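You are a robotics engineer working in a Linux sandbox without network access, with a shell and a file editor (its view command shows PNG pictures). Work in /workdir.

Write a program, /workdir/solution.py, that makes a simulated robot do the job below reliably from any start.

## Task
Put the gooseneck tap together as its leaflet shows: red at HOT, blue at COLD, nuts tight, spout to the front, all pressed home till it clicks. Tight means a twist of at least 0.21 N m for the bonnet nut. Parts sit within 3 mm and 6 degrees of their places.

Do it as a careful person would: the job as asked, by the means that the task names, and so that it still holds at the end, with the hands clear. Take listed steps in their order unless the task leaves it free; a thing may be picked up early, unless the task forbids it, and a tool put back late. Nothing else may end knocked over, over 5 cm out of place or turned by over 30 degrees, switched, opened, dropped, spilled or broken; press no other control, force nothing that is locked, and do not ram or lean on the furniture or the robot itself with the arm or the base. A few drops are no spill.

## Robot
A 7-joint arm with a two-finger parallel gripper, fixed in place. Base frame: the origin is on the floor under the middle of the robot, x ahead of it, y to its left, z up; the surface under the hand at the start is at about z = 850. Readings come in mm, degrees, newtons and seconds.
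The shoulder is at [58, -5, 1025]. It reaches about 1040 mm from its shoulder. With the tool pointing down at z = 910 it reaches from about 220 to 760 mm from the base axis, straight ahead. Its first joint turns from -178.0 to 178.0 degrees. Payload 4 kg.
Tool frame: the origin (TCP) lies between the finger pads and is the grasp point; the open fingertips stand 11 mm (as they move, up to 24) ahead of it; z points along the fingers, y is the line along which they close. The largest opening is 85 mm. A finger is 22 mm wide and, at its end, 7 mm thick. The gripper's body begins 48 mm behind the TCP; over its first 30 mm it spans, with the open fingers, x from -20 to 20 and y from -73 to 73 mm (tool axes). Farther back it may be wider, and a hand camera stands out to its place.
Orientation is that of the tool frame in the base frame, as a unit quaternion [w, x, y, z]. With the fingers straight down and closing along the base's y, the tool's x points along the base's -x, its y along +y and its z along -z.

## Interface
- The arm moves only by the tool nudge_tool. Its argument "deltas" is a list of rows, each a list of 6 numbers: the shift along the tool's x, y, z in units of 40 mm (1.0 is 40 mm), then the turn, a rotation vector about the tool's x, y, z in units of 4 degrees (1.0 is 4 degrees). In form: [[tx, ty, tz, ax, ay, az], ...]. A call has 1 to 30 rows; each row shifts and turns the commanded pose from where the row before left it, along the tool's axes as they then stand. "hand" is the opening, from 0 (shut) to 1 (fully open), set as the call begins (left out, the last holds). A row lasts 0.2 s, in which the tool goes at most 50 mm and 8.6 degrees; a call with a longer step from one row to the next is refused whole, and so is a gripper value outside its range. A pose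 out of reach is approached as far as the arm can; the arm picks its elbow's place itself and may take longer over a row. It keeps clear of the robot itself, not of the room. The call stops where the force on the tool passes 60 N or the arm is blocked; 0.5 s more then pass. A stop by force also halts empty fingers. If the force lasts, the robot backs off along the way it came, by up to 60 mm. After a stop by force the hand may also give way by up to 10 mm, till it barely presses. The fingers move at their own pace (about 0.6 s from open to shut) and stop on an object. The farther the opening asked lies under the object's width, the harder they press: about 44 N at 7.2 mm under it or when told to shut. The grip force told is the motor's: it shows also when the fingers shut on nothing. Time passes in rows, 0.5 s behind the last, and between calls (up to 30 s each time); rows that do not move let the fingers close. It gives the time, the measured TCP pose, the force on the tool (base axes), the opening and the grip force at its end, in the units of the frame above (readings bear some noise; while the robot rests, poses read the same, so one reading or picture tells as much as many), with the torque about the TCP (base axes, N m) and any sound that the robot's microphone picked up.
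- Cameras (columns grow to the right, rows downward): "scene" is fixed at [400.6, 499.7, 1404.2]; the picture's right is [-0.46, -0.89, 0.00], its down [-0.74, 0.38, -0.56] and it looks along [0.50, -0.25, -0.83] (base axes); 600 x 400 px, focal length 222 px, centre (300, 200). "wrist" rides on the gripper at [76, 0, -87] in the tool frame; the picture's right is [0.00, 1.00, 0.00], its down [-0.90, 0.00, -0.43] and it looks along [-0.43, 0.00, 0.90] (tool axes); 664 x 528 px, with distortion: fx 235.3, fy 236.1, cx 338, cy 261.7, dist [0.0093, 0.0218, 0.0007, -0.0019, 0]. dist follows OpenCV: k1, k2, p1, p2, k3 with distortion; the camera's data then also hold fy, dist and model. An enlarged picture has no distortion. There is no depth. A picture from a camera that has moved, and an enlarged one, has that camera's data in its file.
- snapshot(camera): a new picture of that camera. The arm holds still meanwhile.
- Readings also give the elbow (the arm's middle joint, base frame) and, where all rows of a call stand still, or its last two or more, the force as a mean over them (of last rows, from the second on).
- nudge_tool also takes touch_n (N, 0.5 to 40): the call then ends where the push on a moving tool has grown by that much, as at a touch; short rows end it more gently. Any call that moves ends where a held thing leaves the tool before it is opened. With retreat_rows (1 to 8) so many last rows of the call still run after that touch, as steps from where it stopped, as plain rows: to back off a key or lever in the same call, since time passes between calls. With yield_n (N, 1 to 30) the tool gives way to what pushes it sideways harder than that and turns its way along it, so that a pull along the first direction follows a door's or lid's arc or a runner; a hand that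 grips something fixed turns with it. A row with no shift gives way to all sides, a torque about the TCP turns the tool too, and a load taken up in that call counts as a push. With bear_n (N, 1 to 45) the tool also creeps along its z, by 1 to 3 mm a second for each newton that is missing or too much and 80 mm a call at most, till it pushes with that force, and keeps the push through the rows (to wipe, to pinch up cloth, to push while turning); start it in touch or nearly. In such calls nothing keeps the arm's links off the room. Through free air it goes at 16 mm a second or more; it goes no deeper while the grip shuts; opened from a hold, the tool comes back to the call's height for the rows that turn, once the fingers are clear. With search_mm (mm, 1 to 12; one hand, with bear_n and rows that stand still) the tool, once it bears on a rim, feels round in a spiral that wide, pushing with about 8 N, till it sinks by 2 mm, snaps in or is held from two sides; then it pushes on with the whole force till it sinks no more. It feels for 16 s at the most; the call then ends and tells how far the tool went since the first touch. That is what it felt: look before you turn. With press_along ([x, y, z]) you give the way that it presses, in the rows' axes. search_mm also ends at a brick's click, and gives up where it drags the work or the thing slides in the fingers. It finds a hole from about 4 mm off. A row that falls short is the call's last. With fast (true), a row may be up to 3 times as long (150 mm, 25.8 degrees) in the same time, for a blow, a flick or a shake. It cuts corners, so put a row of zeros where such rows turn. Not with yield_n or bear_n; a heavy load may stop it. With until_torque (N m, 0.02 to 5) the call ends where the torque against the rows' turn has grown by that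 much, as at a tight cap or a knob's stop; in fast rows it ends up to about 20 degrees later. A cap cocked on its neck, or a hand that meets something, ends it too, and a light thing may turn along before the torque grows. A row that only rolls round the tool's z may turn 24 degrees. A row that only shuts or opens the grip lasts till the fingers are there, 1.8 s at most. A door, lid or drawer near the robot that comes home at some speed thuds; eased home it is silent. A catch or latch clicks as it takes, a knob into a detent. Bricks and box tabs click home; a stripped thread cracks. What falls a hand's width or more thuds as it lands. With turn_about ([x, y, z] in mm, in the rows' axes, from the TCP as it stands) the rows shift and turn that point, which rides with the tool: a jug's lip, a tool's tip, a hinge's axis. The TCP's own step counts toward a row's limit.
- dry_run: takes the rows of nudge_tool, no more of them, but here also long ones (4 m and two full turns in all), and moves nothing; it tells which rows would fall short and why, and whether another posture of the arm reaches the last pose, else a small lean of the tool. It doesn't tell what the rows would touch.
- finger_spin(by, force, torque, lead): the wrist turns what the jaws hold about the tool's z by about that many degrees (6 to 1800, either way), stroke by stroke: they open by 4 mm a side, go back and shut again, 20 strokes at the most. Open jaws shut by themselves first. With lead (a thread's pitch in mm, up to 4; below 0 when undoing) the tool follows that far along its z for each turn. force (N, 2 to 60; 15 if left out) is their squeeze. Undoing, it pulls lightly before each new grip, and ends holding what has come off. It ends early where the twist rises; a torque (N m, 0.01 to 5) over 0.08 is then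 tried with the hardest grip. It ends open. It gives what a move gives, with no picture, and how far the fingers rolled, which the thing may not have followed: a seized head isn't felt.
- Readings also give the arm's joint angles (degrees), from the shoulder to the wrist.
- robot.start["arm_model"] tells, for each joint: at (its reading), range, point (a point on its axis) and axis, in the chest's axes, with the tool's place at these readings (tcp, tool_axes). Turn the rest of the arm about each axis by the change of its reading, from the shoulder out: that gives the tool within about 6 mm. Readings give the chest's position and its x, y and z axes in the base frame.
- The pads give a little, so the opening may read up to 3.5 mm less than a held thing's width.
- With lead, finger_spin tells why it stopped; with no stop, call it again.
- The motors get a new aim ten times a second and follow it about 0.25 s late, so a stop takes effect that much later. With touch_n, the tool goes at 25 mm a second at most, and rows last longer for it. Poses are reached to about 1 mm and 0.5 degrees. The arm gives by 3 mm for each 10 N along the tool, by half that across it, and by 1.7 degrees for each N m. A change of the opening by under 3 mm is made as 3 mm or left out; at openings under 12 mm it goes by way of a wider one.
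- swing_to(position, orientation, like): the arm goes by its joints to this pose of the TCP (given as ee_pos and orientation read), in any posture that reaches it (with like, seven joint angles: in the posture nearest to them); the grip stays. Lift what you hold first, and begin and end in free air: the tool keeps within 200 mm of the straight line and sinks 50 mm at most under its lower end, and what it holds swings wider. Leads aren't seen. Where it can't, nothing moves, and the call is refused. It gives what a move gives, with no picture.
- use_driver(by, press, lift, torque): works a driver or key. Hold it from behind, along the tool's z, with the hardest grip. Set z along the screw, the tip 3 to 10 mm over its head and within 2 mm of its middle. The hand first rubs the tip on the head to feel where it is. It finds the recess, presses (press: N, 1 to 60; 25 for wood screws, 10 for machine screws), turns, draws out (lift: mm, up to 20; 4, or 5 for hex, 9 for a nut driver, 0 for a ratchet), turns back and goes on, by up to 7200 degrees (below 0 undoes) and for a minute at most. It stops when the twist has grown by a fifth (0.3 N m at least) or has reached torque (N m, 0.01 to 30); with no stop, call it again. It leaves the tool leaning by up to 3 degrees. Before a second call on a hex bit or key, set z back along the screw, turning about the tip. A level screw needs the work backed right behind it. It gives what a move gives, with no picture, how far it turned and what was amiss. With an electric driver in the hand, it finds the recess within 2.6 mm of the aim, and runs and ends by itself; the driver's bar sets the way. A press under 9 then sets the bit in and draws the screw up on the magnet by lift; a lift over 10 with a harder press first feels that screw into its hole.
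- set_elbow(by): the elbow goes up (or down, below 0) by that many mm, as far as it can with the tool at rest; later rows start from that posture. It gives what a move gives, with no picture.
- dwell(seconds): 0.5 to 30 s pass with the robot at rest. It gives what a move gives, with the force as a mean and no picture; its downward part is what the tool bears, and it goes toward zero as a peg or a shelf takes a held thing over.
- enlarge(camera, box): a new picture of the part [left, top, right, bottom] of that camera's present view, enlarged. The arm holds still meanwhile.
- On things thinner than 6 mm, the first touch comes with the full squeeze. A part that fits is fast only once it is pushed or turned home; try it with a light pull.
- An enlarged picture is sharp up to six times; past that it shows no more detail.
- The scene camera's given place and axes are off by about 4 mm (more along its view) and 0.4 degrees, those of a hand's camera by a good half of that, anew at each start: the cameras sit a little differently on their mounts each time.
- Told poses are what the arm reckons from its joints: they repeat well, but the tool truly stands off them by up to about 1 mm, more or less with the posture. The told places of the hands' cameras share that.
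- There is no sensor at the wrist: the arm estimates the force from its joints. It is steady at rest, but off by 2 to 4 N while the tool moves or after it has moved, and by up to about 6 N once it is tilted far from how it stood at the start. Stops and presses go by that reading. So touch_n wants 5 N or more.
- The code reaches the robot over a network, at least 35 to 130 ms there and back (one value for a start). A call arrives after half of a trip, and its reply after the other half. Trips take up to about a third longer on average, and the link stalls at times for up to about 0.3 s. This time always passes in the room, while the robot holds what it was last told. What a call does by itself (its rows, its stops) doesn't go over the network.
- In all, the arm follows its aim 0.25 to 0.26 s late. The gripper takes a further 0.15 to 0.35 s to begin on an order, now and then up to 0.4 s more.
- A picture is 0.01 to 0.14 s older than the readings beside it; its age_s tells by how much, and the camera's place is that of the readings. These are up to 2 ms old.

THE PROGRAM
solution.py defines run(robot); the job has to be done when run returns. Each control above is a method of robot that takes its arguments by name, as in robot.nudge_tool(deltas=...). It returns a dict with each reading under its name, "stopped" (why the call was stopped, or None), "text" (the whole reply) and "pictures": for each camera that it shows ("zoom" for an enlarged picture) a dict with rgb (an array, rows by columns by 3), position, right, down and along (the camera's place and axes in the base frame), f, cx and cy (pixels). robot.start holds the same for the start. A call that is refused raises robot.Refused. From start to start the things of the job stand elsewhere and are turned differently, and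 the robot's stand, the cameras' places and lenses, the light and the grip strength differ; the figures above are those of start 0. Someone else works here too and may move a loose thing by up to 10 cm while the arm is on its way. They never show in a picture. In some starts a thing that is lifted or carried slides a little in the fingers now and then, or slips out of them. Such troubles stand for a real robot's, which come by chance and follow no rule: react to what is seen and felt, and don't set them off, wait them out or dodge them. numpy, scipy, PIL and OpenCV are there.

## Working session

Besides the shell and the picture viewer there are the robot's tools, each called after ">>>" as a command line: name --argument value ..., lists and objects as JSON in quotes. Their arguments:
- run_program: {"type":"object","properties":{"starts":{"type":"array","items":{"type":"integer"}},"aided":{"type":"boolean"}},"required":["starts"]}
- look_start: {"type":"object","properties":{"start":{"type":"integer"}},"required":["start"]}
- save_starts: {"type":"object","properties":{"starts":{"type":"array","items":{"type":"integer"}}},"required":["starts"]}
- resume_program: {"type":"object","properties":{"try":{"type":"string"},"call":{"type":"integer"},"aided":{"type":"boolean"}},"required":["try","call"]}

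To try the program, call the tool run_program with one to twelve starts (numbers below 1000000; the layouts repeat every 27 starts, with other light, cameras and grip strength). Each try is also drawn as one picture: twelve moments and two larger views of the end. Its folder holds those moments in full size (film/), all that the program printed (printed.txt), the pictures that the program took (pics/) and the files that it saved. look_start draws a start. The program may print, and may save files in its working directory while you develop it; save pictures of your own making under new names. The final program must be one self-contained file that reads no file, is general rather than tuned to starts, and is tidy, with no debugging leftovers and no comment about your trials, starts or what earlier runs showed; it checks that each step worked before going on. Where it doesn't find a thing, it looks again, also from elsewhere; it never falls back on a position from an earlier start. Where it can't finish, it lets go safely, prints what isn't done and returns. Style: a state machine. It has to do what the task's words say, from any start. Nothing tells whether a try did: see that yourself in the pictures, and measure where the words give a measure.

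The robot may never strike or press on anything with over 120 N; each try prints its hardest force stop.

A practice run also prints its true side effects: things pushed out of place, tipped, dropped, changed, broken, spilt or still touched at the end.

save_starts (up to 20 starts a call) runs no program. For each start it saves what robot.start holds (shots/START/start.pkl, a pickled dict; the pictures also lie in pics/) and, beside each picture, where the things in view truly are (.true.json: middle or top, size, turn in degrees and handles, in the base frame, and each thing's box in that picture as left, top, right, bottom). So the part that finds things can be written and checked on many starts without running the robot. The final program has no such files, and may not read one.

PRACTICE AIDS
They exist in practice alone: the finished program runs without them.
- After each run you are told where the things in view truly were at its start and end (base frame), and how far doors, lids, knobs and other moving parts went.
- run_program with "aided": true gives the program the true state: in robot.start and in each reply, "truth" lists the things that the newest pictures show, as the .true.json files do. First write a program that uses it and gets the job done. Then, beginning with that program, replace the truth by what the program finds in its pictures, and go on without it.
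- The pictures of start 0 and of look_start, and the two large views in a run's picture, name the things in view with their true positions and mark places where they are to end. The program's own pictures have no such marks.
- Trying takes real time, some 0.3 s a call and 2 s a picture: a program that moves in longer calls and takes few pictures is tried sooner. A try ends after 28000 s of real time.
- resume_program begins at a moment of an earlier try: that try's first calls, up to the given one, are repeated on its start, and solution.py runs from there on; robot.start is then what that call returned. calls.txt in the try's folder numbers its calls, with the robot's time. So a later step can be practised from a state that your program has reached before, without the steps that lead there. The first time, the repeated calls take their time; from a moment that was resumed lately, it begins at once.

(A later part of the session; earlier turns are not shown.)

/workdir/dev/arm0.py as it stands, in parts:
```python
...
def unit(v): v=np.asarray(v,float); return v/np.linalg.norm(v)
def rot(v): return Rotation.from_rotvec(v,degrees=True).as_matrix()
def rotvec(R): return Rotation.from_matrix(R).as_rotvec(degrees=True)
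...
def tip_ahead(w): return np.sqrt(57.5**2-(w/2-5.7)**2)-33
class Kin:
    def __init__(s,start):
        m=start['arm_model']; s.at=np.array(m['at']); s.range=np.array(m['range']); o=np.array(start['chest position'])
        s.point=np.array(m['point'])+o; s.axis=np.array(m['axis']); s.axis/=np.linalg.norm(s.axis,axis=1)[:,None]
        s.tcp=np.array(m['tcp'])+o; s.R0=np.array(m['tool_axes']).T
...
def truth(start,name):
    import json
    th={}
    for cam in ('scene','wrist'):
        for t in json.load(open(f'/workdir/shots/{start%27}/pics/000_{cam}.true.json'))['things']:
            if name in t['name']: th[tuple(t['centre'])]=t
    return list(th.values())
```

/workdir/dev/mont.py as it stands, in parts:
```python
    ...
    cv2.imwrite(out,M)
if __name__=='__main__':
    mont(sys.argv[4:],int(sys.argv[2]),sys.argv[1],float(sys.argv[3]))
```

View /workdir/dev/m1.png

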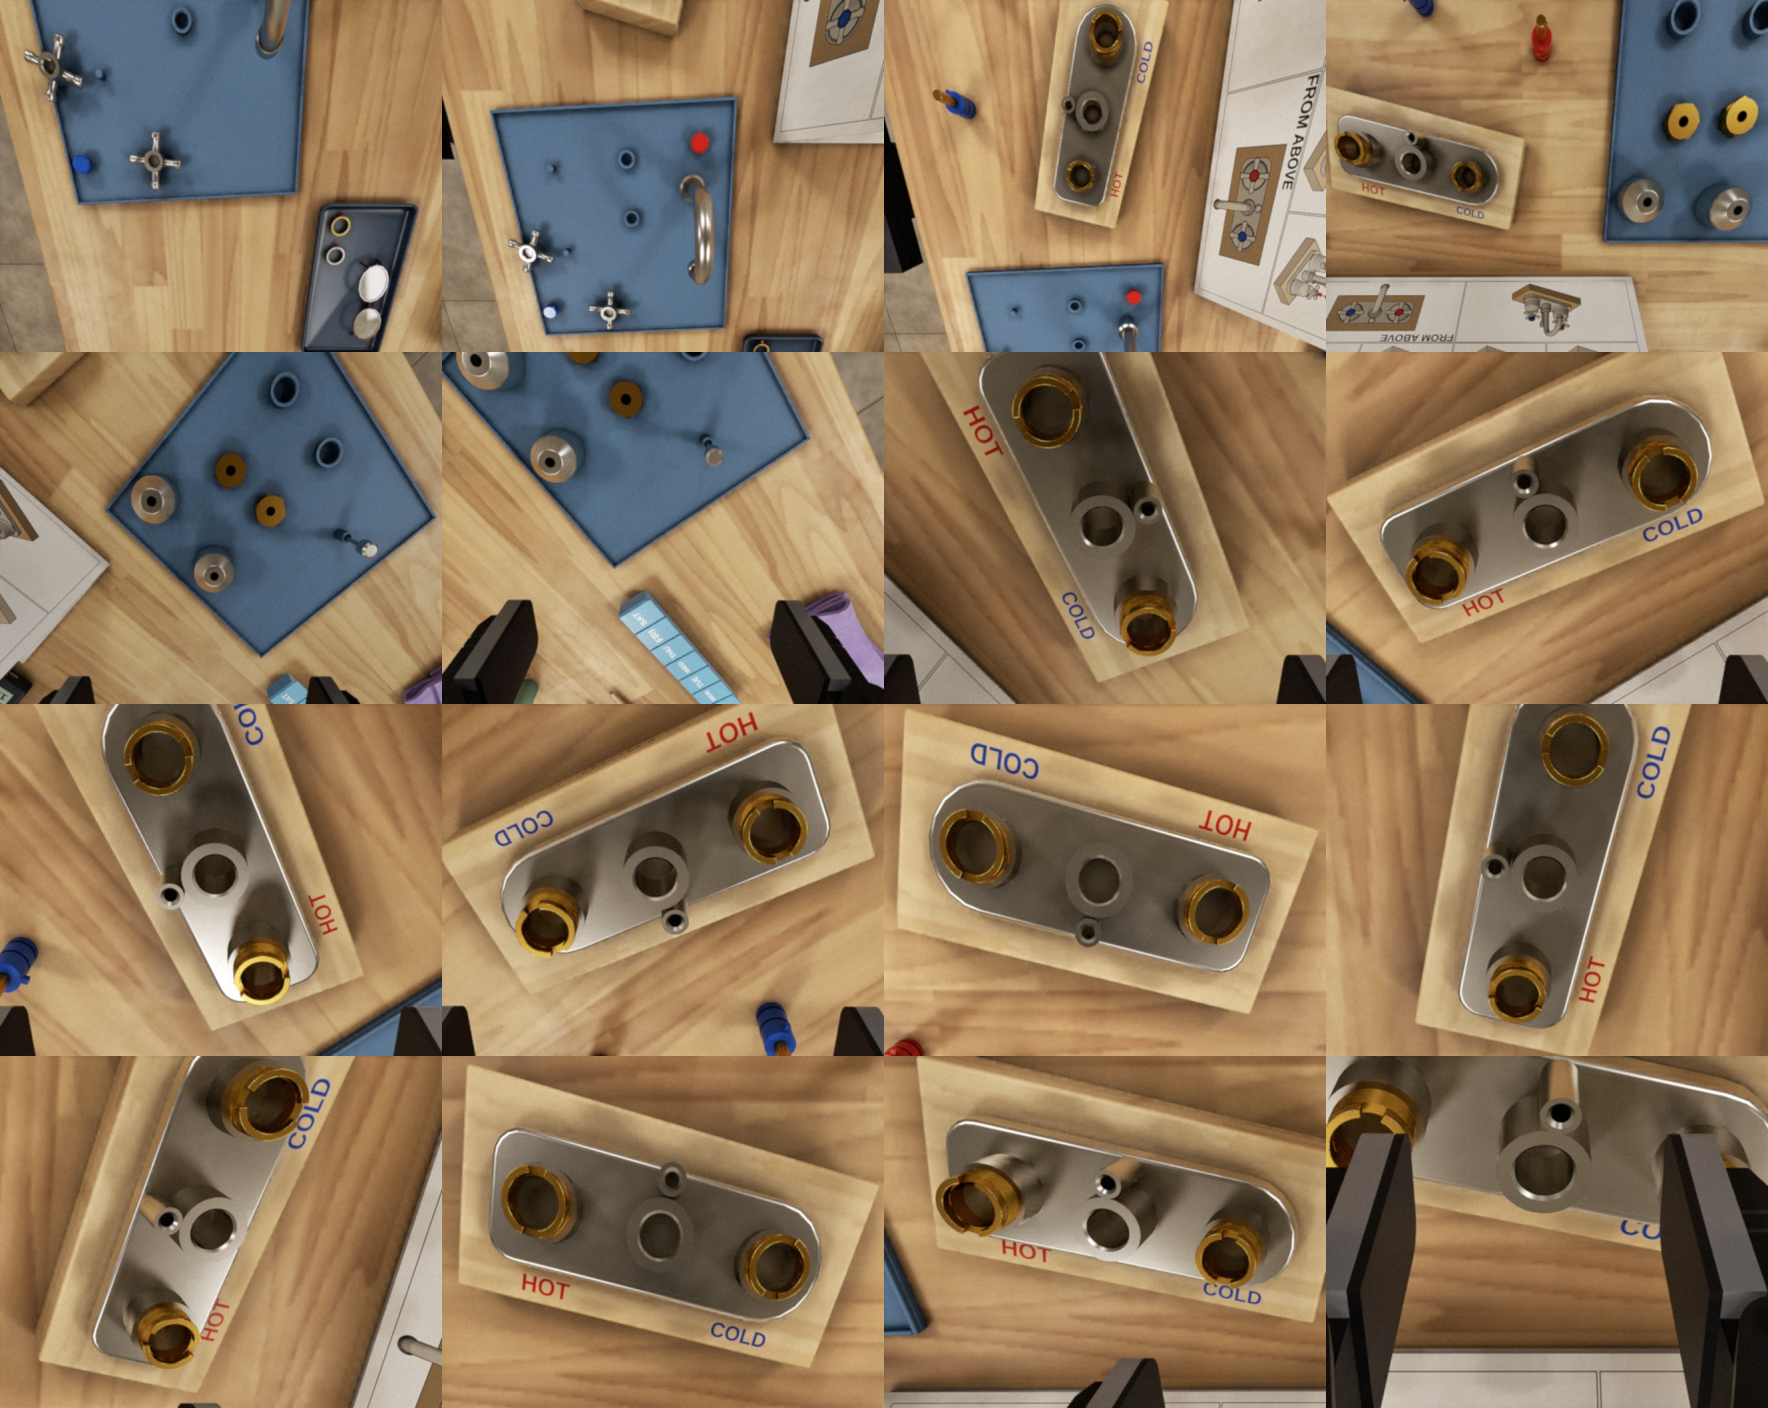

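```bash
cd /workdir; cat > dev/vis0.py <<'E'
from arm0 import *
from scipy.optimize import least_squares
from scipy import ndimage
class View:
    def __init__(s,pic,mount=np.zeros(6)):
        s.rgb=pic['rgb']; s.f=pic['f']; s.c=np.array([pic['cx'],pic['cy']]); s.C0=np.array(pic['position'],float)
        s.M0=np.array([pic['right'],pic['down'],pic['along']]).T
        s.img=cv2.GaussianBlur(np.sqrt(s.rgb.astype(np.float32)*255),(0,0),1.0)
        s.set(mount)
    def set(s,m): s.C=s.C0+s.M0@m[:3]; s.M=s.M0@rot(m[3:6])
    def project(s,P):
        v=(P-s.C)@s.M; return s.c+s.f*v[...,:2]/v[...,2:]
    def ray(s,u): return s.M@np.r_[(np.array(u)-s.c)/s.f,1]
    def hit(s,u,z): r=s.ray(u); return s.C+r*(z-s.C[2])/r[2]
    def sample(s,U,img=None):
        U=U.astype(np.float32); return cv2.remap(s.img if img is None else img,U[...,0],U[...,1],cv2.INTER_LINEAR,borderMode=cv2.BORDER_REPLICATE)
    def ortho(s,O,ex,ey,w,h,res):
        gx,gy=np.meshgrid(np.arange(-w,w,res),np.arange(h,-h,-res))
        return s.sample(s.project(O+gx[...,None]*ex+gy[...,None]*ey),s.rgb)
def circle(c,r,n=60,a0=0,a1=360):
    a=np.radians(np.linspace(a0,a1,n,endpoint=False)); e=np.c_[np.cos(a),np.sin(a),0*a]
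    return np.array(c)+r*e, np.c_[-e[:,1],e[:,0],0*a]
def line(a,b,n=12):
    a=np.array(a,float);b=np.array(b,float);t=(np.arange(n)+.5)/n
    return a+(b-a)*t[:,None],np.tile(unit(b-a),(n,1))
def edges(v,P,T,reach):
    U=v.project(P); t=v.project(P+0.1*T)-U; t/=np.linalg.norm(t,axis=1)[:,None]; N=np.c_[-t[:,1],t[:,0]]
    k=np.arange(-reach-2,reach+2.01,0.5)
    I=sum(v.sample(U[:,None]+k[None,:,None]*N[:,None]+d*t[:,None]) for d in (-1.5,0,1.5))/3
    g=np.linalg.norm(I[:,2:]-I[:,:-2],axis=2); k=k[1:-1]
    pk=(g[:,1:-1]>=g[:,:-2])&(g[:,1:-1]>g[:,2:])
    sc=np.where(pk,g[:,1:-1]/(1+(k[1:-1]/reach*1.5)**2),0); j=sc.argmax(1)+1; i=np.arange(len(P))
    a,b,c=g[i,j-1],g[i,j],g[i,j+1]
    off=k[j]+0.25*(a-c)/np.minimum(a-2*b+c,-1e-6)
    ok=(sc.max(1)>2.5)&(U>4).all(1)&(U<np.array(v.rgb.shape[1::-1])-5).all(1)
    return U+off[:,None]*N,N,ok
def fit(views,model,x,reaches,prior=None):
    for reach in reaches:
        obs=[]
        for v in views:
            P,T=model(x,v); px=v.f/np.linalg.norm(P.mean(0)-v.C)
            obs.append(edges(v,P,T,max(reach*px,1.5))+(px,))
        def res(x):
            r=[(((v.project(model(x,v)[0])-E)*N).sum(1)/px)[ok] for v,(E,N,ok,px) in zip(views,obs)]
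            return np.concatenate(r+([prior(x)] if prior else []))
        s=least_squares(res,x,loss='cauchy',f_scale=reach/4,max_nfev=6,x_scale='jac'); x=s.x
    return x,s.fun
def draw(v,P,scale=2,crop=True,m=25):
    im=cv2.resize(np.ascontiguousarray(v.rgb[...,::-1]),None,fx=scale,fy=scale,interpolation=cv2.INTER_CUBIC); U=(v.project(P)+.5)*scale-.5
    for u in U: cv2.circle(im,(int(u[0]*16),int(u[1]*16)),14,(0,255,0),-1,cv2.LINE_AA,4)
    if crop:
        lo=np.maximum(U.min(0)-m,0).astype(int); hi=(U.max(0)+m).astype(int); im=im[lo[1]:hi[1],lo[0]:hi[0]]
    return im
def sheet(ims,cols,out,size=None):
    if size: ims=[cv2.resize(i,None,fx=size/max(i.shape[:2]),fy=size/max(i.shape[:2]),interpolation=cv2.INTER_AREA) if i.size else np.zeros((9,9,3),np.uint8) for i in ims]
    h=max(i.shape[0] for i in ims); w=max(i.shape[1] for i in ims); M=np.zeros(((len(ims)+cols-1)//cols*h,cols*w,3),np.uint8)
    for k,i in enumerate(ims): M[k//cols*h:k//cols*h+i.shape[0],k%cols*w:k%cols*w+i.shape[1]]=i
    cv2.imwrite(out,M)
def load(run,n):
    import json
    d=json.load(open(f'/workdir/runs/{run}/pics/{n:03d}_zoom.json')); d['rgb']=cv2.imread(f'/workdir/runs/{run}/pics/{n:03d}_zoom.png')[...,::-1].copy(); return d
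E
cat > dev/cal1.py <<'E'
from vis0 import *
names='d ro ri zs rso rsi gy zg rgo rgi'.split()
def geom(g):
    d,ro,ri,zs,rso,rsi,gy,zg,rgo,rgi=g
    L=[circle([s*d,0,70],r,50) for s in(-1,1) for r in (ro,ri)]+[circle([0,0,zs],r,50) for r in (rso,rsi)]+[circle([0,gy,zg],r,24) for r in (rgo,rgi)]
    return np.vstack([l[0] for l in L]),np.vstack([l[1] for l in L])
ims=[]
for st in (0,5,7,10):
    S=[s for s in pickle.load(open(f'/workdir/runs/006_start{st}/shots.pkl','rb')) if s['tag']=='cal']
    t=truth(st,'tap body')[0]
    V=[View(s['pic']) for s in S]
    def model(x,v):
        v.set(x[4:10]); P,T=geom(x[10:] if len(x)>10 else g0); R=rot([0,0,x[3]]); return P@R.T+x[:3],T@R.T
    g0=np.array([51,12,9.6,60,13,8.3,21,68,6,3.])
    x=np.r_[t['centre'][:2],850,t['yaw'],np.zeros(6)]
    pr=lambda x:x[4:10]*[.05,.05,.05,.5,.5,.5]
    x,r=fit(V,model,x,[4,4,3,2,2],pr)
    x,r=fit(V,model,np.r_[x,g0],[2,1.5,1.2,1,.8,.6,.6],pr)
    print(st,x[:4],t['centre'],t['yaw'],x[4:10],dict(zip(names,x[10:].round(2).tolist())),np.median(abs(r)))
    if st==5: ims=[draw(v,model(x,v)[0]) for v in V]
sheet(ims[:6],3,'/workdir/dev/m1.png',600)
E
cd dev; python3 cal1.py
```

```text
0 [550.92 195.58 843.3   60.68] [548.0, 195.0, 885.0] 61.0 [-4.79 -7.14 11.2  -0.43  0.77  0.23] {'d': 50.91, 'ro': 12.27, 'ri': 9.72, 'zs': 61.5, 'rso': 13.26, 'rsi': 8.57, 'gy': 20.35, 'zg': 66.28, 'rgo': 5.81, 'rgi': 2.68} 0.2065893976081672
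5 [492.69  67.54 851.29  76.81] [491.0, 67.0, 885.0] 77.0 [ 1.45 -0.19 -3.49  0.08  0.09 -0.18] {'d': 51.02, 'ro': 12.32, 'ri': 9.7, 'zs': 63.44, 'rso': 14.01, 'rsi': 8.36, 'gy': 20.51, 'zg': 64.73, 'rgo': 5.82, 'rgi': 2.64} 0.15849481713022343
7 [409.35  11.38 851.13 172.56] [408.0, 13.0, 885.0] 173.0 [ 1.28  0.93 -3.1  -0.11 -0.18  0.28] {'d': 51.1, 'ro': 12.24, 'ri': 9.7, 'zs': 63.29, 'rso': 14.05, 'rsi': 8.41, 'gy': 20.55, 'zg': 64.78, 'rgo': 5.84, 'rgi': 2.61} 0.16420069953376193
10 [652.8  146.82 849.72 -57.04] [654.0, 146.0, 885.0] -57.0 [ 0.85 -1.77  0.86  0.04 -0.1  -0.33] {'d': 51.09, 'ro': 12.46, 'ri': 9.85, 'zs': 63.45, 'rso': 14.01, 'rsi': 8.5, 'gy': 20.52, 'zg': 65.09, 'rgo': 5.83, 'rgi': 2.76} 0.13591201970881994
```

View /workdir/dev/m1.png

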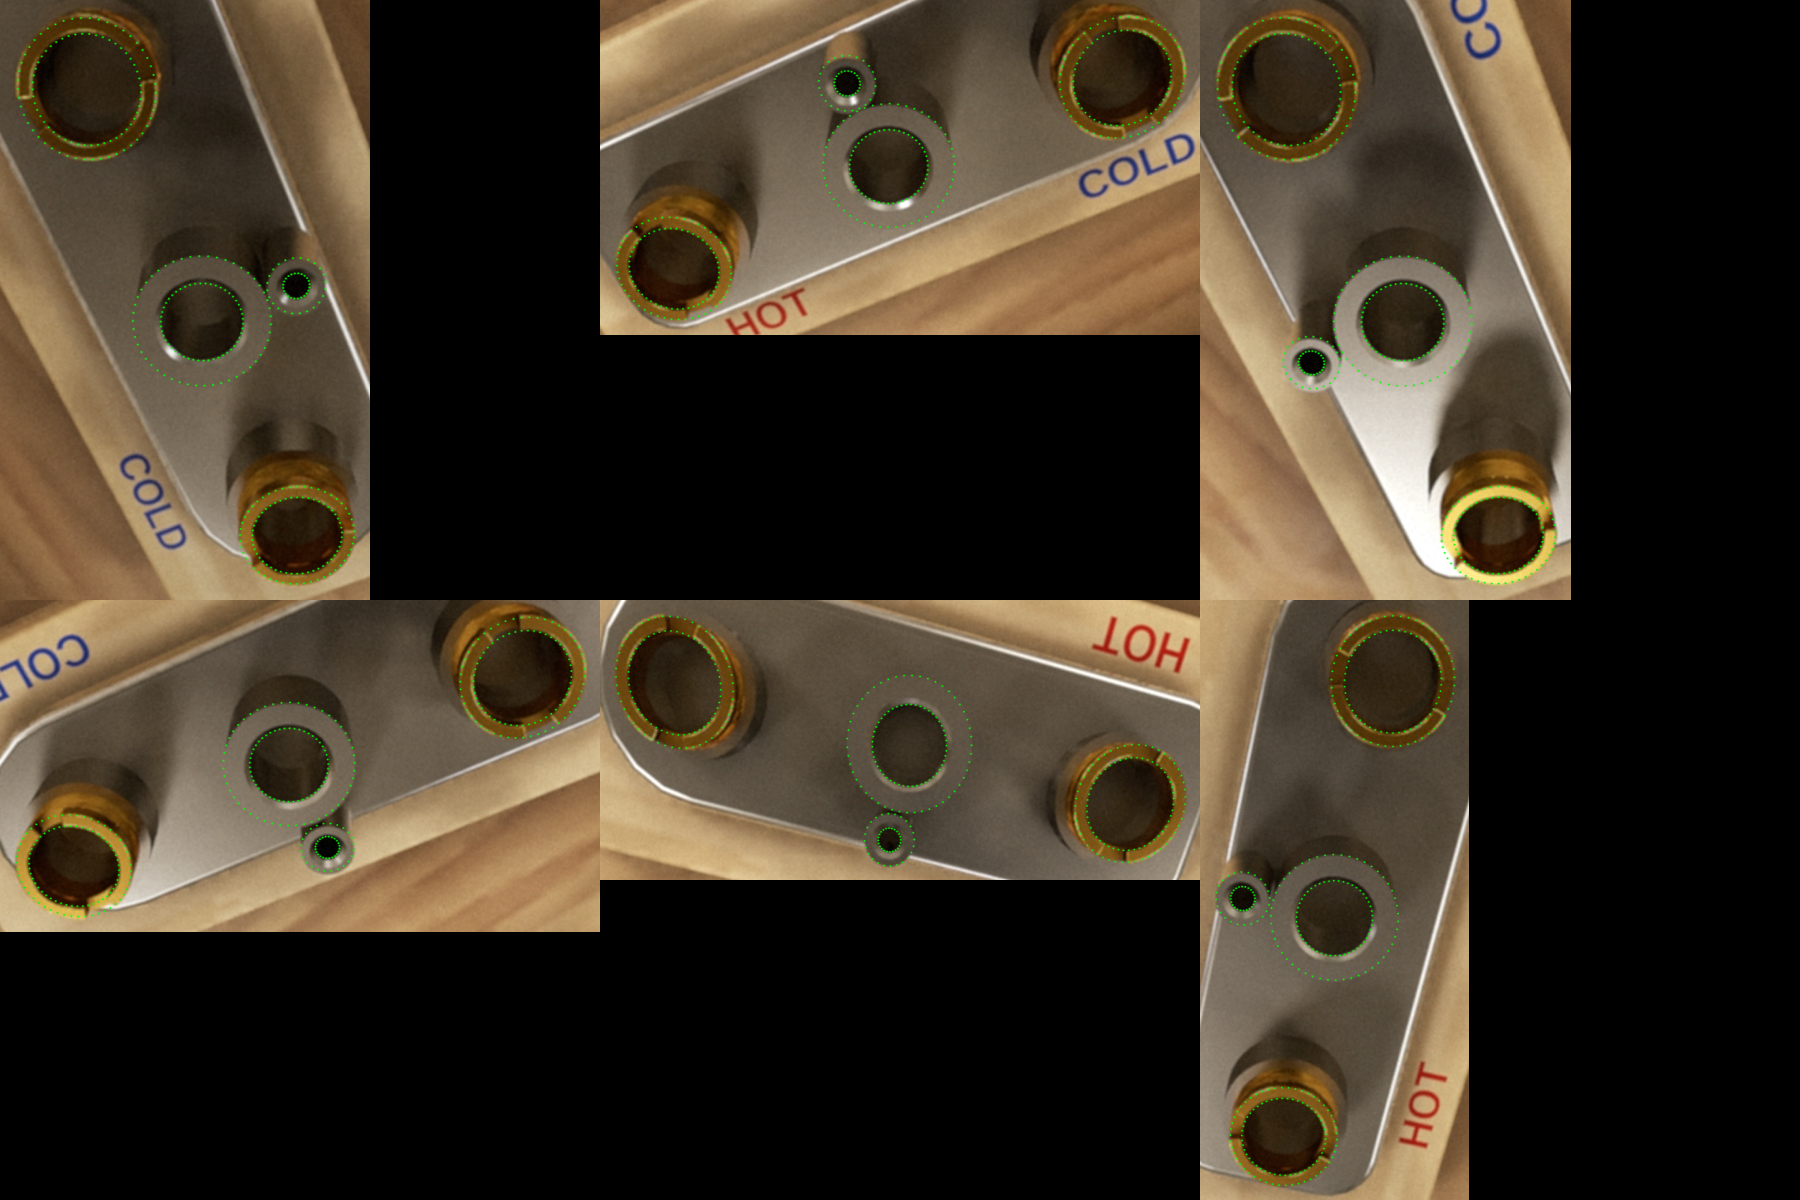

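```bash
cd /workdir/dev; cat > cal2.py <<'E'
from vis0 import *
def geom():
    L=[circle([s*51,0,70],r,50) for s in(-1,1) for r in (12.4,9.7)]+[circle([0,0,64],14,50),circle([0,0,63],8.4,50),circle([0,20.5,66],5.9,24),circle([0,20.5,65],2.7,24)]
    return np.vstack([l[0] for l in L]),np.vstack([l[1] for l in L])
P0,T0=geom()
def score(v,P,T):
    gx=cv2.Sobel(v.img,cv2.CV_32F,1,0)/8; gy=cv2.Sobel(v.img,cv2.CV_32F,0,1)/8
    a=(gx*gx-gy*gy).sum(2); b=2*(gx*gy).sum(2); m=(gx*gx+gy*gy).sum(2)+9
    F=cv2.GaussianBlur(np.dstack([a/m,b/m]),(0,0),1.5)
    U=v.project(P); t=v.project(P+.1*T)-U; t/=np.linalg.norm(t,axis=-1)[...,None]
    f=v.sample(U,F); return (f[...,0]*(t[...,1]**2-t[...,0]**2)-2*f[...,1]*t[...,0]*t[...,1]).mean(-1)
mounts={}
for st in (0,5,7,10):
    S=[s for s in pickle.load(open(f'/workdir/runs/006_start{st}/shots.pkl','rb')) if s['tag']=='cal']
    t=truth(st,'tap body')[0]
    V=[View(s['pic']) for s in S]
    x=np.r_[t['centre'][:2],850,t['yaw'],np.zeros(6)]
    def m1(x,v): R=rot([0,0,x[3]]); return P0@R.T+x[:3],T0@R.T
    pts=[]
    for v in V:
        P,T=m1(x,v); G=np.array([[i,j,0] for i in np.arange(-8,8,.5) for j in np.arange(-8,8,.5)])
        sc=score(v,P[None]+G[:,None],T); y=x[:4].copy(); y[:3]+=G[sc.argmax()]
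        y,r=fit([v],m1,y,[1.5,1,.7,.5]); pts.append(v.project(m1(y,v)[0]))
    def model(x,v): v.set(x[4:10]); return m1(x,v)
    pr=lambda x:x[4:10]*[.05,.05,.05,.5,.5,.5]
    x=least_squares(lambda x:np.concatenate([(v.project(model(x,v)[0])-U).ravel()[::7] for v,U in zip(V,pts)]+[pr(x)*20]),x).x
    x,r=fit(V,model,x,[1,.8,.6],pr)
    print(st,x[:4],t['centre'],t['yaw'],x[4:10],np.median(abs(r))); mounts[st]=x
    for v,s in zip(V,S):
        v.set(x[4:]); y,r=fit([v],lambda y,v:m1(np.r_[y[:2],x[2],y[2]],v),x[[0,1,3]],[1,.7,.5]); print('   ',y-x[[0,1,3]],np.median(abs(r)).round(3),s['pic']['age_s'],(v.C0-s['p'])@s['R'])
pickle.dump(mounts,open('mounts.pkl','wb'))
E
python3 cal2.py
```

```text
0 [550.93 195.59 853.32  60.76] [548.0, 195.0, 885.0] 61.0 [-1.7  -1.73  2.58 -0.09 -0.03 -0.16] 0.16886202089255326
    [-0.04  0.3   0.05] 0.101 0.028 [ 74.78  -2.04 -87.27]
    [ 0.07 -0.   -0.01] 0.094 0.022 [ 74.09   0.94 -87.13]
    [ 0.14 -0.11 -0.03] 0.086 0.031 [ 76.53   1.69 -87.33]
    [-0.05 -0.06  0.21] 0.094 0.031 [ 77.37  -0.66 -87.28]
    [0.01 0.07 0.04] 0.102 0.046 [ 77.9   -0.52 -87.78]
    [-0.33  0.04 -0.03] 0.089 0.029 [ 76.09   2.07 -87.51]
    [ 0.19 -0.04  0.05] 0.113 0.045 [ 75.7    2.19 -87.2 ]
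    [-0.08 -0.22 -0.17] 0.118 0.048 [ 73.9   -0.12 -87.5 ]
    [-0.2  -0.03 -0.06] 0.125 0.021 [ 73.63   0.21 -87.35]
    [ 0.5  -0.34 -0.11] 0.11 0.035 [ 73.13   0.31 -87.95]
    [-0.09  0.21 -0.13] 0.106 0.043 [ 73.23  -0.36 -86.2 ]
5 [492.69  67.55 851.49  76.8 ] [491.0, 67.0, 885.0] 77.0 [ 1.48  0.01 -3.72  0.1   0.08 -0.18] 0.15039165391474857
    [-0.12 -0.07 -0.14] 0.141 0.023 [ 75.27  -1.46 -87.27]
    [ 0.03 -0.12  0.03] 0.106 0.025 [ 74.18   0.37 -86.96]
    [ 0.07 -0.1  -0.02] 0.099 0.03 [ 75.68   1.47 -87.07]
    [-0.1   0.07  0.17] 0.125 0.026 [ 77.34  -0.31 -87.2 ]
    [-0.    0.   -0.03] 0.089 0.024 [ 77.35   0.69 -87.09]
    [-0.21  0.04 -0.01] 0.102 0.053 [ 75.1    1.27 -87.  ]
    [0.08 0.21 0.1 ] 0.12 0.043 [ 75.03   1.42 -87.72]
    [ 0.06  0.02 -0.05] 0.089 0.028 [ 74.4   -0.73 -87.2 ]
    [-0.05  0.05 -0.04] 0.152 0.042 [ 74.5   -0.55 -87.4 ]
    [ 0.19  0.1  -0.01] 0.16 0.043 [ 74.3    0.08 -87.1 ]
    [ 0.01 -0.22 -0.24] 0.158 0.025 [ 74.18  -0.35 -86.7 ]
7 [409.35  11.4  851.31 172.51] [408.0, 13.0, 885.0] 173.0 [ 1.33  1.08 -3.18 -0.1  -0.19  0.26] 0.17094336390935128
    [-0.27  0.2   0.09] 0.111 0.086 [ 76.47  -2.   -87.17]
    [ 0.13  0.14 -0.14] 0.12 0.095 [ 73.46  -0.8  -87.21]
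    [0.04 0.34 0.1 ] 0.144 0.071 [ 75.01   1.85 -87.1 ]
    [0.08 0.11 0.07] 0.101 0.07 [ 77.53   0.99 -87.26]
    [-0.07 -0.08  0.01] 0.089 0.069 [ 76.27   1.88 -87.26]
    [-0.    0.1  -0.01] 0.102 0.078 [ 73.8    0.85 -86.9 ]
    [ 0.14 -0.13 -0.08] 0.169 0.084 [ 73.78   0.31 -87.6 ]
    [ 0.02 -0.05  0.01] 0.091 0.07 [ 75.24  -1.95 -87.59]
    [ 0.15 -0.11 -0.27] 0.156 0.093 [ 74.47  -2.3  -87.54]
    [-0.1  -0.16  0.18] 0.155 0.077 [ 75.39  -2.4  -87.21]
    [-0.04 -0.09 -0.05] 0.196 0.087 [ 74.46  -2.25 -87.25]
10 [652.78 146.87 849.8  -57.06] [654.0, 146.0, 885.0] -57.0 [ 0.91 -1.68  1.03  0.07 -0.12 -0.33] 0.13998972239785634
    [ 0.11  0.   -0.16] 0.11 0.036 [ 75.3    1.23 -87.3 ]
    [-0.15 -0.    0.13] 0.102 0.031 [ 77.29   0.7  -87.36]
    [0.09 0.01 0.02] 0.149 0.035 [ 76.41  -1.45 -87.53]
    [-0.09  0.05  0.08] 0.113 0.04 [ 74.2   -0.23 -87.13]
    [-0.06 -0.08 -0.09] 0.126 0.033 [ 75.1   -0.68 -86.91]
    [ 0.02  0.04 -0.06] 0.135 0.026 [ 76.59  -0.85 -86.97]
    [0.07 0.06 0.03] 0.131 0.041 [ 76.5   -0.99 -87.1 ]
    [-0.02 -0.08 -0.  ] 0.125 0.048 [ 76.97   0.8  -87.21]
    [0.02 0.04 0.08] 0.143 0.034 [ 76.55   1.03 -87.42]
    [ 0.53 -0.73  0.04] 0.115 0.051 [ 76.17   0.73 -87.15]
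    [0.01 0.07 0.01] 0.072 0.034 [ 76.5    1.3  -87.52]
```

```bash
cd /workdir/dev; cat > cal3.py <<'E'
from vis0 import *
for st in (0,5,7,10):
    S=[s for s in pickle.load(open(f'/workdir/runs/006_start{st}/shots.pkl','rb'))]
    A=np.vstack([np.c_[np.eye(3),s['R']] for s in S]); b=np.concatenate([s['pic']['position']-s['p'] for s in S])
    x=np.linalg.lstsq(A,b,rcond=None)[0]; print(st,x,np.abs(A@x-b).reshape(-1,3).max(1))
    M0=np.array([[0,1,0],[-.9014,0,-.4328],[-.4328,0,.9014]]).T
    print(np.array([rotvec(np.array([s['pic'][k] for k in('right','down','along')]).T@(s['R']@M0).T) for s in S]).T)
E
python3 cal3.py; python3 - <<'E'
import pickle,numpy as np
from scipy.spatial.transform import Rotation
np.set_printoptions(precision=2,suppress=True)
for s in range(0,27,2):
    d=pickle.load(open(f'/workdir/shots/{s}/start.pkl','rb')); w,x,y,z=d['orientation']; R=Rotation.from_quat([x,y,z,w]).as_matrix(); c=d['pictures']['wrist']
    print(s,(c['position']-d['ee_pos'])@R,c['along']@R,c['f'],c['fy'],c['cx'],c['cy'],c['rgb'].shape,d['orientation'],round(d['joint angles'][6]),d['gripper_width'])
E
```

```text
0 [  2.16   0.04   1.19  75.68  -0.02 -86.27] [0.28 0.39 0.27 0.49 0.12 0.09 0.17 0.32 0.24 0.35 0.46 0.38 0.26 0.38 0.17 0.5  0.38 0.2 ]
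[[ 0.3   0.2   0.4   0.12  0.03 -0.05 -0.03  0.12  0.22  0.02  0.09  0.28  0.23  0.12  0.05 -0.03  0.1   0.06]
 [-0.01  0.03 -0.03  0.13  0.21  0.13  0.1   0.19 -0.16 -0.22 -0.21 -0.11 -0.02  0.1   0.21  0.26  0.32  0.16]
 [-0.11 -0.09 -0.   -0.18 -0.02 -0.05 -0.05 -0.09 -0.03 -0.15 -0.06 -0.18 -0.05 -0.13 -0.07  0.14 -0.02 -0.12]]
5 [  1.41  -0.62   0.45  75.69   0.05 -86.74] [0.38 0.17 0.29 0.16 0.17 0.38 0.07 0.24 0.29 0.12 0.25 0.2  0.53 0.16 0.22 0.64 0.27 0.14]
[[ 0.18  0.35  0.32  0.1   0.05  0.03 -0.08  0.19  0.22  0.03  0.18  0.21  0.34  0.17  0.05  0.13  0.27  0.09]
 [ 0.13  0.04  0.02  0.18  0.15  0.11  0.03  0.18 -0.14 -0.08  0.   -0.07  0.06  0.15  0.15  0.14  0.09  0.11]
 [-0.1  -0.06 -0.07  0.03 -0.07 -0.05 -0.05 -0.12  0.03  0.   -0.18 -0.19 -0.06 -0.16 -0.02 -0.03 -0.01 -0.02]]
7 [  0.74  -1.97   1.09  75.76  -0.08 -86.22] [0.15 0.15 0.49 0.82 0.15 0.47 0.19 0.44 0.21 0.18 0.23 0.41 0.35 0.28 0.56 0.37 0.46 0.11]
[[ 0.14  0.12  0.17 -0.01 -0.1  -0.02 -0.15  0.16  0.13 -0.09 -0.07  0.16  0.13 -0.03  0.12  0.06  0.11  0.01]
 [ 0.06 -0.05 -0.05  0.1   0.13  0.12  0.07  0.01 -0.12 -0.17 -0.15  0.01 -0.04  0.01  0.17  0.07  0.26  0.19]
 [ 0.03 -0.06  0.15 -0.03  0.04 -0.06 -0.01 -0.09  0.01  0.01 -0.01 -0.07  0.14  0.07 -0.01  0.09  0.02  0.04]]
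10 [ -0.87   0.98   0.05  75.75   0.04 -87.15] [0.39 0.09 0.18 0.28 0.23 0.25 0.1  0.4  0.38 0.29 0.3  0.23 0.23 0.17 0.21 0.44 0.28 0.15]
[[ 0.23  0.21  0.2   0.04 -0.02 -0.09 -0.11  0.01  0.17 -0.02  0.09  0.15  0.2   0.02  0.09 -0.09  0.06  0.09]
 [ 0.15  0.08  0.05  0.17  0.19  0.13  0.16  0.22 -0.01 -0.09 -0.06 -0.02 -0.02  0.14  0.32  0.15  0.19  0.28]
 [-0.02  0.01  0.03 -0.05 -0.11  0.01 -0.01  0.01  0.04  0.03 -0.09 -0.06 -0.08 -0.07 -0.1  -0.11  0.07 -0.06]]
0 [ 73.45   0.15 -87.19] [-0.43  0.    0.9 ] 235.3 236.1 338.0 261.7 (528, 664, 3) [0.002, -0.001, 1.0, 0.0] 144 85.2
2 [ 77.2    0.63 -87.2 ] [-0.43 -0.    0.9 ] 235.3 236.1 338.0 261.7 (528, 664, 3) [0.0, -0.001, 1.0, 0.001] 118 85.1
4 [ 77.6   -1.13 -87.3 ] [-0.43 -0.    0.9 ] 235.3 236.1 338.0 261.7 (528, 664, 3) [0.0, 0.0, 1.0, 0.001] 148 85.2
6 [ 75.1  -1.6 -87.3] [-0.43  0.    0.9 ] 235.3 236.1 338.0 261.7 (528, 664, 3) [0.0, 0.0, 1.0, 0.0] 129 85.1
8 [ 74.7    1.85 -87.5 ] [-0.43 -0.    0.9 ] 235.3 236.1 338.0 261.7 (528, 664, 3) [0.0, -0.001, 1.0, 0.0] 127 85.1
10 [ 76.6   1.  -87.1] [-0.43  0.    0.9 ] 235.3 236.1 338.0 261.7 (528, 664, 3) [0.0, 0.0, 1.0, 0.0] -157 85.2
12 [ 76.68  -1.35 -86.85] [-0.43  0.    0.9 ] 235.3 236.1 338.0 261.7 (528, 664, 3) [-0.001, -0.001, 1.0, 0.0] -143 85.0
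14 [ 74.62   1.22 -87.25] [-0.43 -0.    0.9 ] 235.3 236.1 338.0 261.7 (528, 664, 3) [0.001, -0.003, 1.0, 0.001] 126 85.1
16 [ 76.59  -1.41 -87.2 ] [-0.43 -0.    0.9 ] 235.3 236.1 338.0 261.7 (528, 664, 3) [0.0, 0.002, 1.0, 0.0] 139 85.2
18 [ 76.6    1.65 -87.2 ] [-0.43  0.    0.9 ] 235.3 236.1 338.0 261.7 (528, 664, 3) [0.0, -0.001, 1.0, 0.0] -156 85.3
20 [ 74.5    1.08 -87.1 ] [-0.43  0.    0.9 ] 235.3 236.1 338.0 261.7 (528, 664, 3) [0.0, 0.001, 1.0, -0.001] 128 85.2
22 [ 74.5   0.4 -87.1] [-0.43 -0.    0.9 ] 235.3 236.1 338.0 261.7 (528, 664, 3) [0.0, 0.0, 1.0, 0.0] 140 85.3
24 [ 74.27  -1.37 -87.05] [-0.43 -0.    0.9 ] 235.3 236.1 338.0 261.7 (528, 664, 3) [-0.001, 0.0, 1.0, -0.001] 124 85.1
26 [ 75.1  -1.8 -87.3] [-0.43 -0.    0.9 ] 235.3 236.1 338.0 261.7 (528, 664, 3) [0.0, 0.0, 1.0, 0.0] -155 85.0
```

```bash
cd /workdir/dev; python3 - <<'E'
import re
s=open('vis0.py').read()
s=s.replace("def __init__(s,pic,mount=np.zeros(6)):","def __init__(s,pic,mount=np.zeros(6),p=None):").replace("        s.img=cv2","        if p is not None: s.C0=p+s.M0@np.array([[0,1,0],[-.9014,0,-.4328],[-.4328,0,.9014]])@CAM_AT\n        s.img=cv2")
open('vis0.py','w').write(s)
s=open('cal2.py').read()
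s=s.replace("View(s['pic'])","View(s['pic'],p=s['p'])").replace("""print('   ',y-x[[0,1,3]],np.median(abs(r)).round(3),s['pic']['age_s'],(v.C0-s['p'])@s['R'])""","print((y-x[[0,1,3]])[:2],end='')\n    print()")
open('cal2.py','w').write(s)
E
python3 cal2.py; cat > cal4.py <<'E'
from vis0 import *
M0=np.array([[0,1,0],[-.9014,0,-.4328],[-.4328,0,.9014]]).T
for st in (0,5,7,10):
    S=[s for s in pickle.load(open(f'/workdir/runs/006_start{st}/shots.pkl','rb'))]
    Ms=[np.array([s['pic'][k] for k in('right','down','along')]).T for s in S]
    A=np.vstack([np.c_[np.eye(3),M@M0.T] for M in Ms]); b=np.concatenate([s['pic']['position']-s['p'] for s in S])
    x=np.linalg.lstsq(A,b,rcond=None)[0]; print(st,x,(A@x-b).reshape(-1,3).std(0))
    b=np.concatenate([rotvec(M@(s['R']@M0).T) for M,s in zip(Ms,S)])
    x=np.linalg.lstsq(A,b,rcond=None)[0]; print('  rot',x,(A@x-b).reshape(-1,3).std(0))
E
python3 cal4.py
```

```text
0 [548.86 195.3  852.62  60.77] [548.0, 195.0, 885.0] 61.0 [-2.87 -1.38  2.67  0.05  0.24 -0.14] 0.18300031733216165
[-0.09  0.44][0.47 0.  ][0.06 0.03][0.03 0.17][-0.08 -0.11][-0.01  0.  ][0.6  0.18][-0.07 -0.08][-0.08 -0.1 ][ 0.   -0.33][-0.05  0.95]
5 [491.37  68.   850.4   76.8 ] [491.0, 67.0, 885.0] 77.0 [ 0.94 -0.28 -3.03  0.11  0.2  -0.2 ] 0.1785140050989282
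[-0.27 -0.07][ 0.21 -0.16][-0.03  0.11][-0.14  0.28][-0.03 -0.08][0.01 0.02][0.2  0.25][0.01 0.04][0.13 0.04][ 0.1  -0.39][-0.02 -0.45]
7 [408.54  13.46 850.19 172.64] [408.0, 13.0, 885.0] 173.0 [ 1.6   1.54 -2.03  0.09 -0.24  0.14] 0.1695424644397122
[-0.38  0.29][-0.11  0.12][-0.17 -0.15][0.04 0.07][ 0.03 -0.08][-0.09  0.01][0.08 0.04][ 0.32 -0.29][0.05 0.1 ][ 0.19 -0.13][0.01 0.03]
10 [653.79 145.78 850.26 -57.06] [654.0, 146.0, 885.0] -57.0 [ 0.84 -1.91  0.57 -0.05 -0.1  -0.3 ] 0.15271341410321726
[-0.03  0.02][-0.13 -0.19][ 0.11 -0.17][0.18 0.03][-0.26  0.06][-0.01  0.08][0.28 0.17][0.   0.11][0.03 0.13][ 0.03 -0.01][-0.03 -0.29]
0 [  2.17   0.17   0.85  75.97  -0.11 -86.33] [0.2  0.24 0.25]
  rot [ 0.08 -0.01 -0.03 -0.01  0.2   0.04] [0.06 0.06 0.07]
5 [  1.36  -0.42   0.59  75.89  -0.05 -86.4 ] [0.14 0.23 0.25]
  rot [0.13 0.02 0.25 0.01 0.13 0.32] [0.05 0.06 0.06]
7 [  0.78  -1.96   0.72  75.98  -0.04 -86.41] [0.2  0.19 0.3 ]
  rot [ 0.01 -0.01  0.14 -0.02  0.15  0.13] [0.04 0.06 0.07]
10 [ -0.95   1.03   0.1   75.99  -0.01 -86.87] [0.16 0.24 0.19]
  rot [0.04 0.06 0.08 0.01 0.15 0.11] [0.05 0.06 0.05]
```

```bash
cd /workdir/dev; sed -i "s/View(s\['pic'\],p=s\['p'\])/View(s['pic'])/" cal2.py; python3 cal2.py >/dev/null; cat > cal5.py <<'E'
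from vis0 import *
M0=np.array([[0,1,0],[-.9014,0,-.4328],[-.4328,0,.9014]]).T
mounts=pickle.load(open('mounts.pkl','rb')); ims=[]
for st in (0,5,7,10):
    s=[s for s in pickle.load(open(f'/workdir/runs/006_start{st}/shots.pkl','rb'))][-1]
    pic=dict(s['pic']); Mt=rot([0,.15,0])@M0
    pic.update(position=[76,0,-86.5],right=Mt[:,0],down=Mt[:,1],along=Mt[:,2])
    v=View(pic,mounts[st][4:]); w=s['w']/2; t=tip_ahead(s['w'])
    def model(x,v):
        L=[]
        for g in(-1,1):
            h=w+x[3]
            L+=[line([11,g*h,t],[11,g*(h+7),t],8),line([11,g*h,t-2],[-11,g*h,t-2],0+1),line([9,g*h,t],[-9,g*h,t],12),line([-11,g*h,t-8],[-11,g*h,t-30],12),line([11,g*(h+7.5),t],[11,g*(h+7.5),t-30],12)]
        return np.vstack([l[0] for l in L])+x[:3],np.vstack([l[1] for l in L])
    x=np.zeros(4)
    ims.append(draw(v,model(x,v)[0],1,False)); print(st,s['w'],M0@mounts[st][4:7])
sheet(ims,2,'m1.png')
E
python3 cal5.py
```

```text
0 39.6 [ 0.45 -1.7   3.08]
5 39.8 [ 1.6   1.48 -3.36]
7 39.6 [ 0.4   1.33 -3.33]
10 39.6 [1.07 0.91 1.65]
```

View /workdir/dev/m1.png

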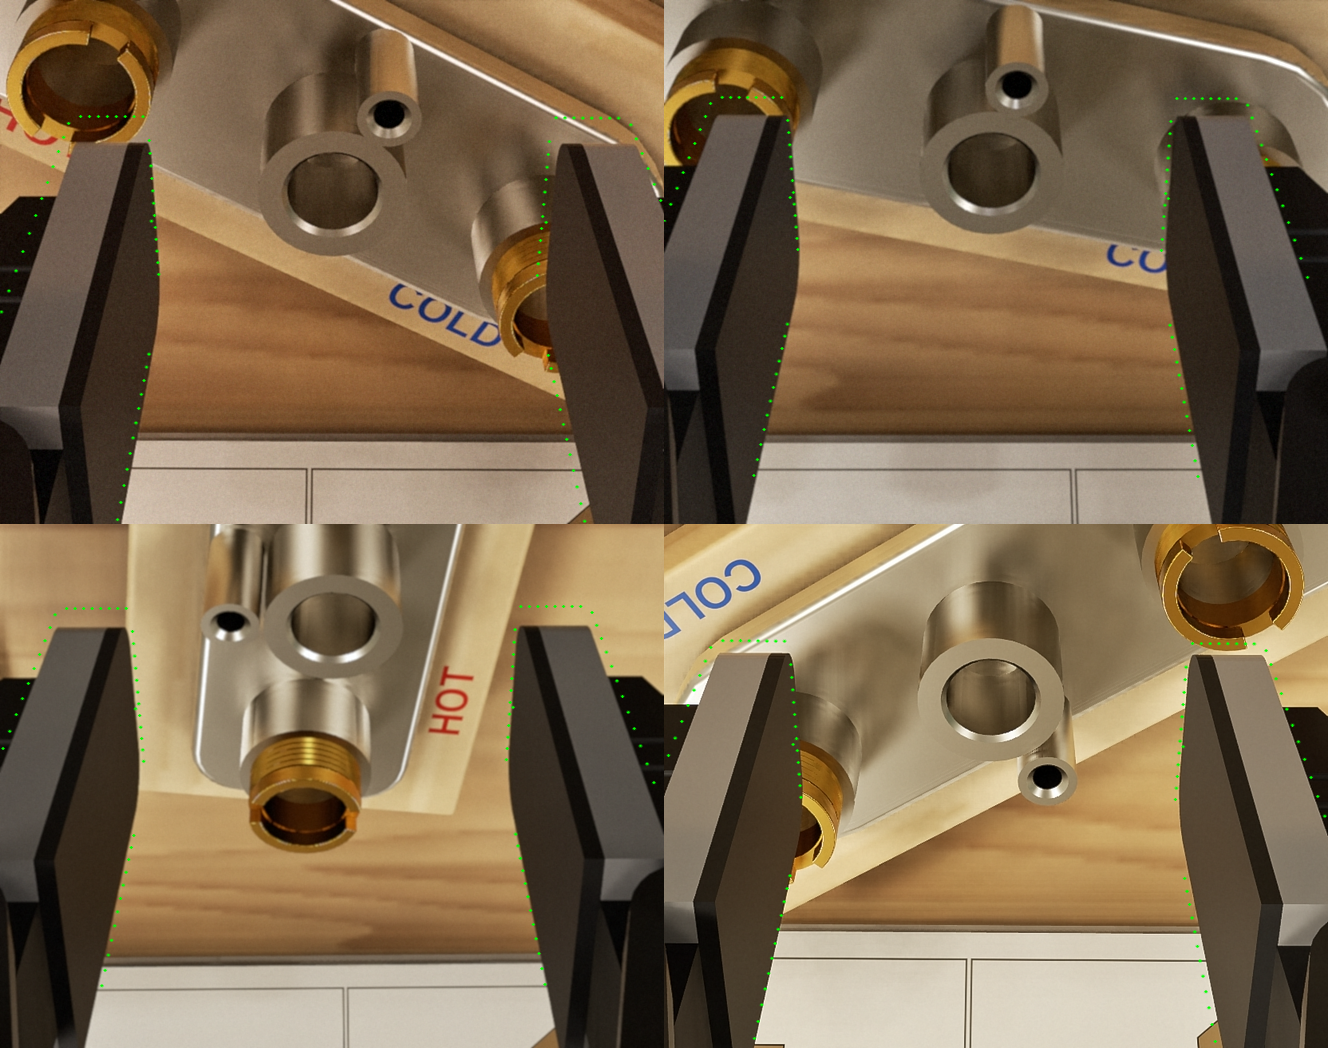

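```bash
cd /workdir/dev; cat > meas.py <<'E'
from vis0 import *
mounts=pickle.load(open('mounts.pkl','rb'))
def grid(im,w,h,res,z0,step=5):
    im=np.ascontiguousarray(im[...,::-1]); im=(255*(im/255)**.75).astype(np.uint8); o=im.copy()
    for x in np.arange(-(w//step)*step,w,step):
        u=int(round((x+w)/res)); cv2.line(o,(u,0),(u,9999),(0,255,0) if x%10==0 else (0,160,160),1)
        if x%10==0: cv2.putText(im,f'{x:.0f}',(u+2,12),0,.4,(255,255,255),1)
    for y in np.arange(-300,300,step):
        u=int(round((h-(y-z0))/res)); cv2.line(o,(0,u),(9999,u),(0,255,0) if y%10==0 else (0,160,160),1)
        if y%10==0: cv2.putText(im,f'{y:.0f}',(2,u-2),0,.4,(255,255,255),1)
    return cv2.addWeighted(im,.75,o,.25,0)
def side(v,X,w,h,res,ex=None):
    d=np.array(X)-v.C; ex=unit([d[1],-d[0],0]) if ex is None else ex
    return grid(v.ortho(np.array(X)+[0,0,h-8],ex,UP,w,h,res),w,h,res,h-8)
if __name__=='__main__':
    m=mounts[0]; off=np.array([2.4,.3,2.8])
    V=lambda n:View(load('004_start0',n),m[4:])
    ims=[side(V(22),off+[414,434,855],18,40,.1),side(V(36),off+[568,507,855],30,40,.1),side(V(50),off+[461,560,855],18,48,.12),side(V(43),off+[500,415,855],22,20,.1)]
    h=max(i.shape[0] for i in ims)
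    cv2.imwrite('m1.png',np.hstack([np.pad(i,((0,h-i.shape[0]),(0,0),(0,0))) for i in ims]))
    S=[s for s in pickle.load(open(f'/workdir/runs/006_start5/shots.pkl','rb')) if s['tag']=='cal']
    m=mounts[5]; R=rot([0,0,m[3]]); ims=[]
    for z in (38,):
        for k in (4,6):
            ims.append(grid(View(S[k]['pic'],m[4:]).ortho(m[:3]+[0,0,z],R[:,0],R[:,1],100,50,.2),100,50,.2,0))
    for k in (4,6): ims.append(grid(View(S[k]['pic'],m[4:]).ortho(m[:3]+[0,0,28],R[:,0],R[:,1],100,50,.2),100,50,.2,0))
    sheet(ims,2,'m2.png')
E
python3 meas.py
```

```text
(no output)
```

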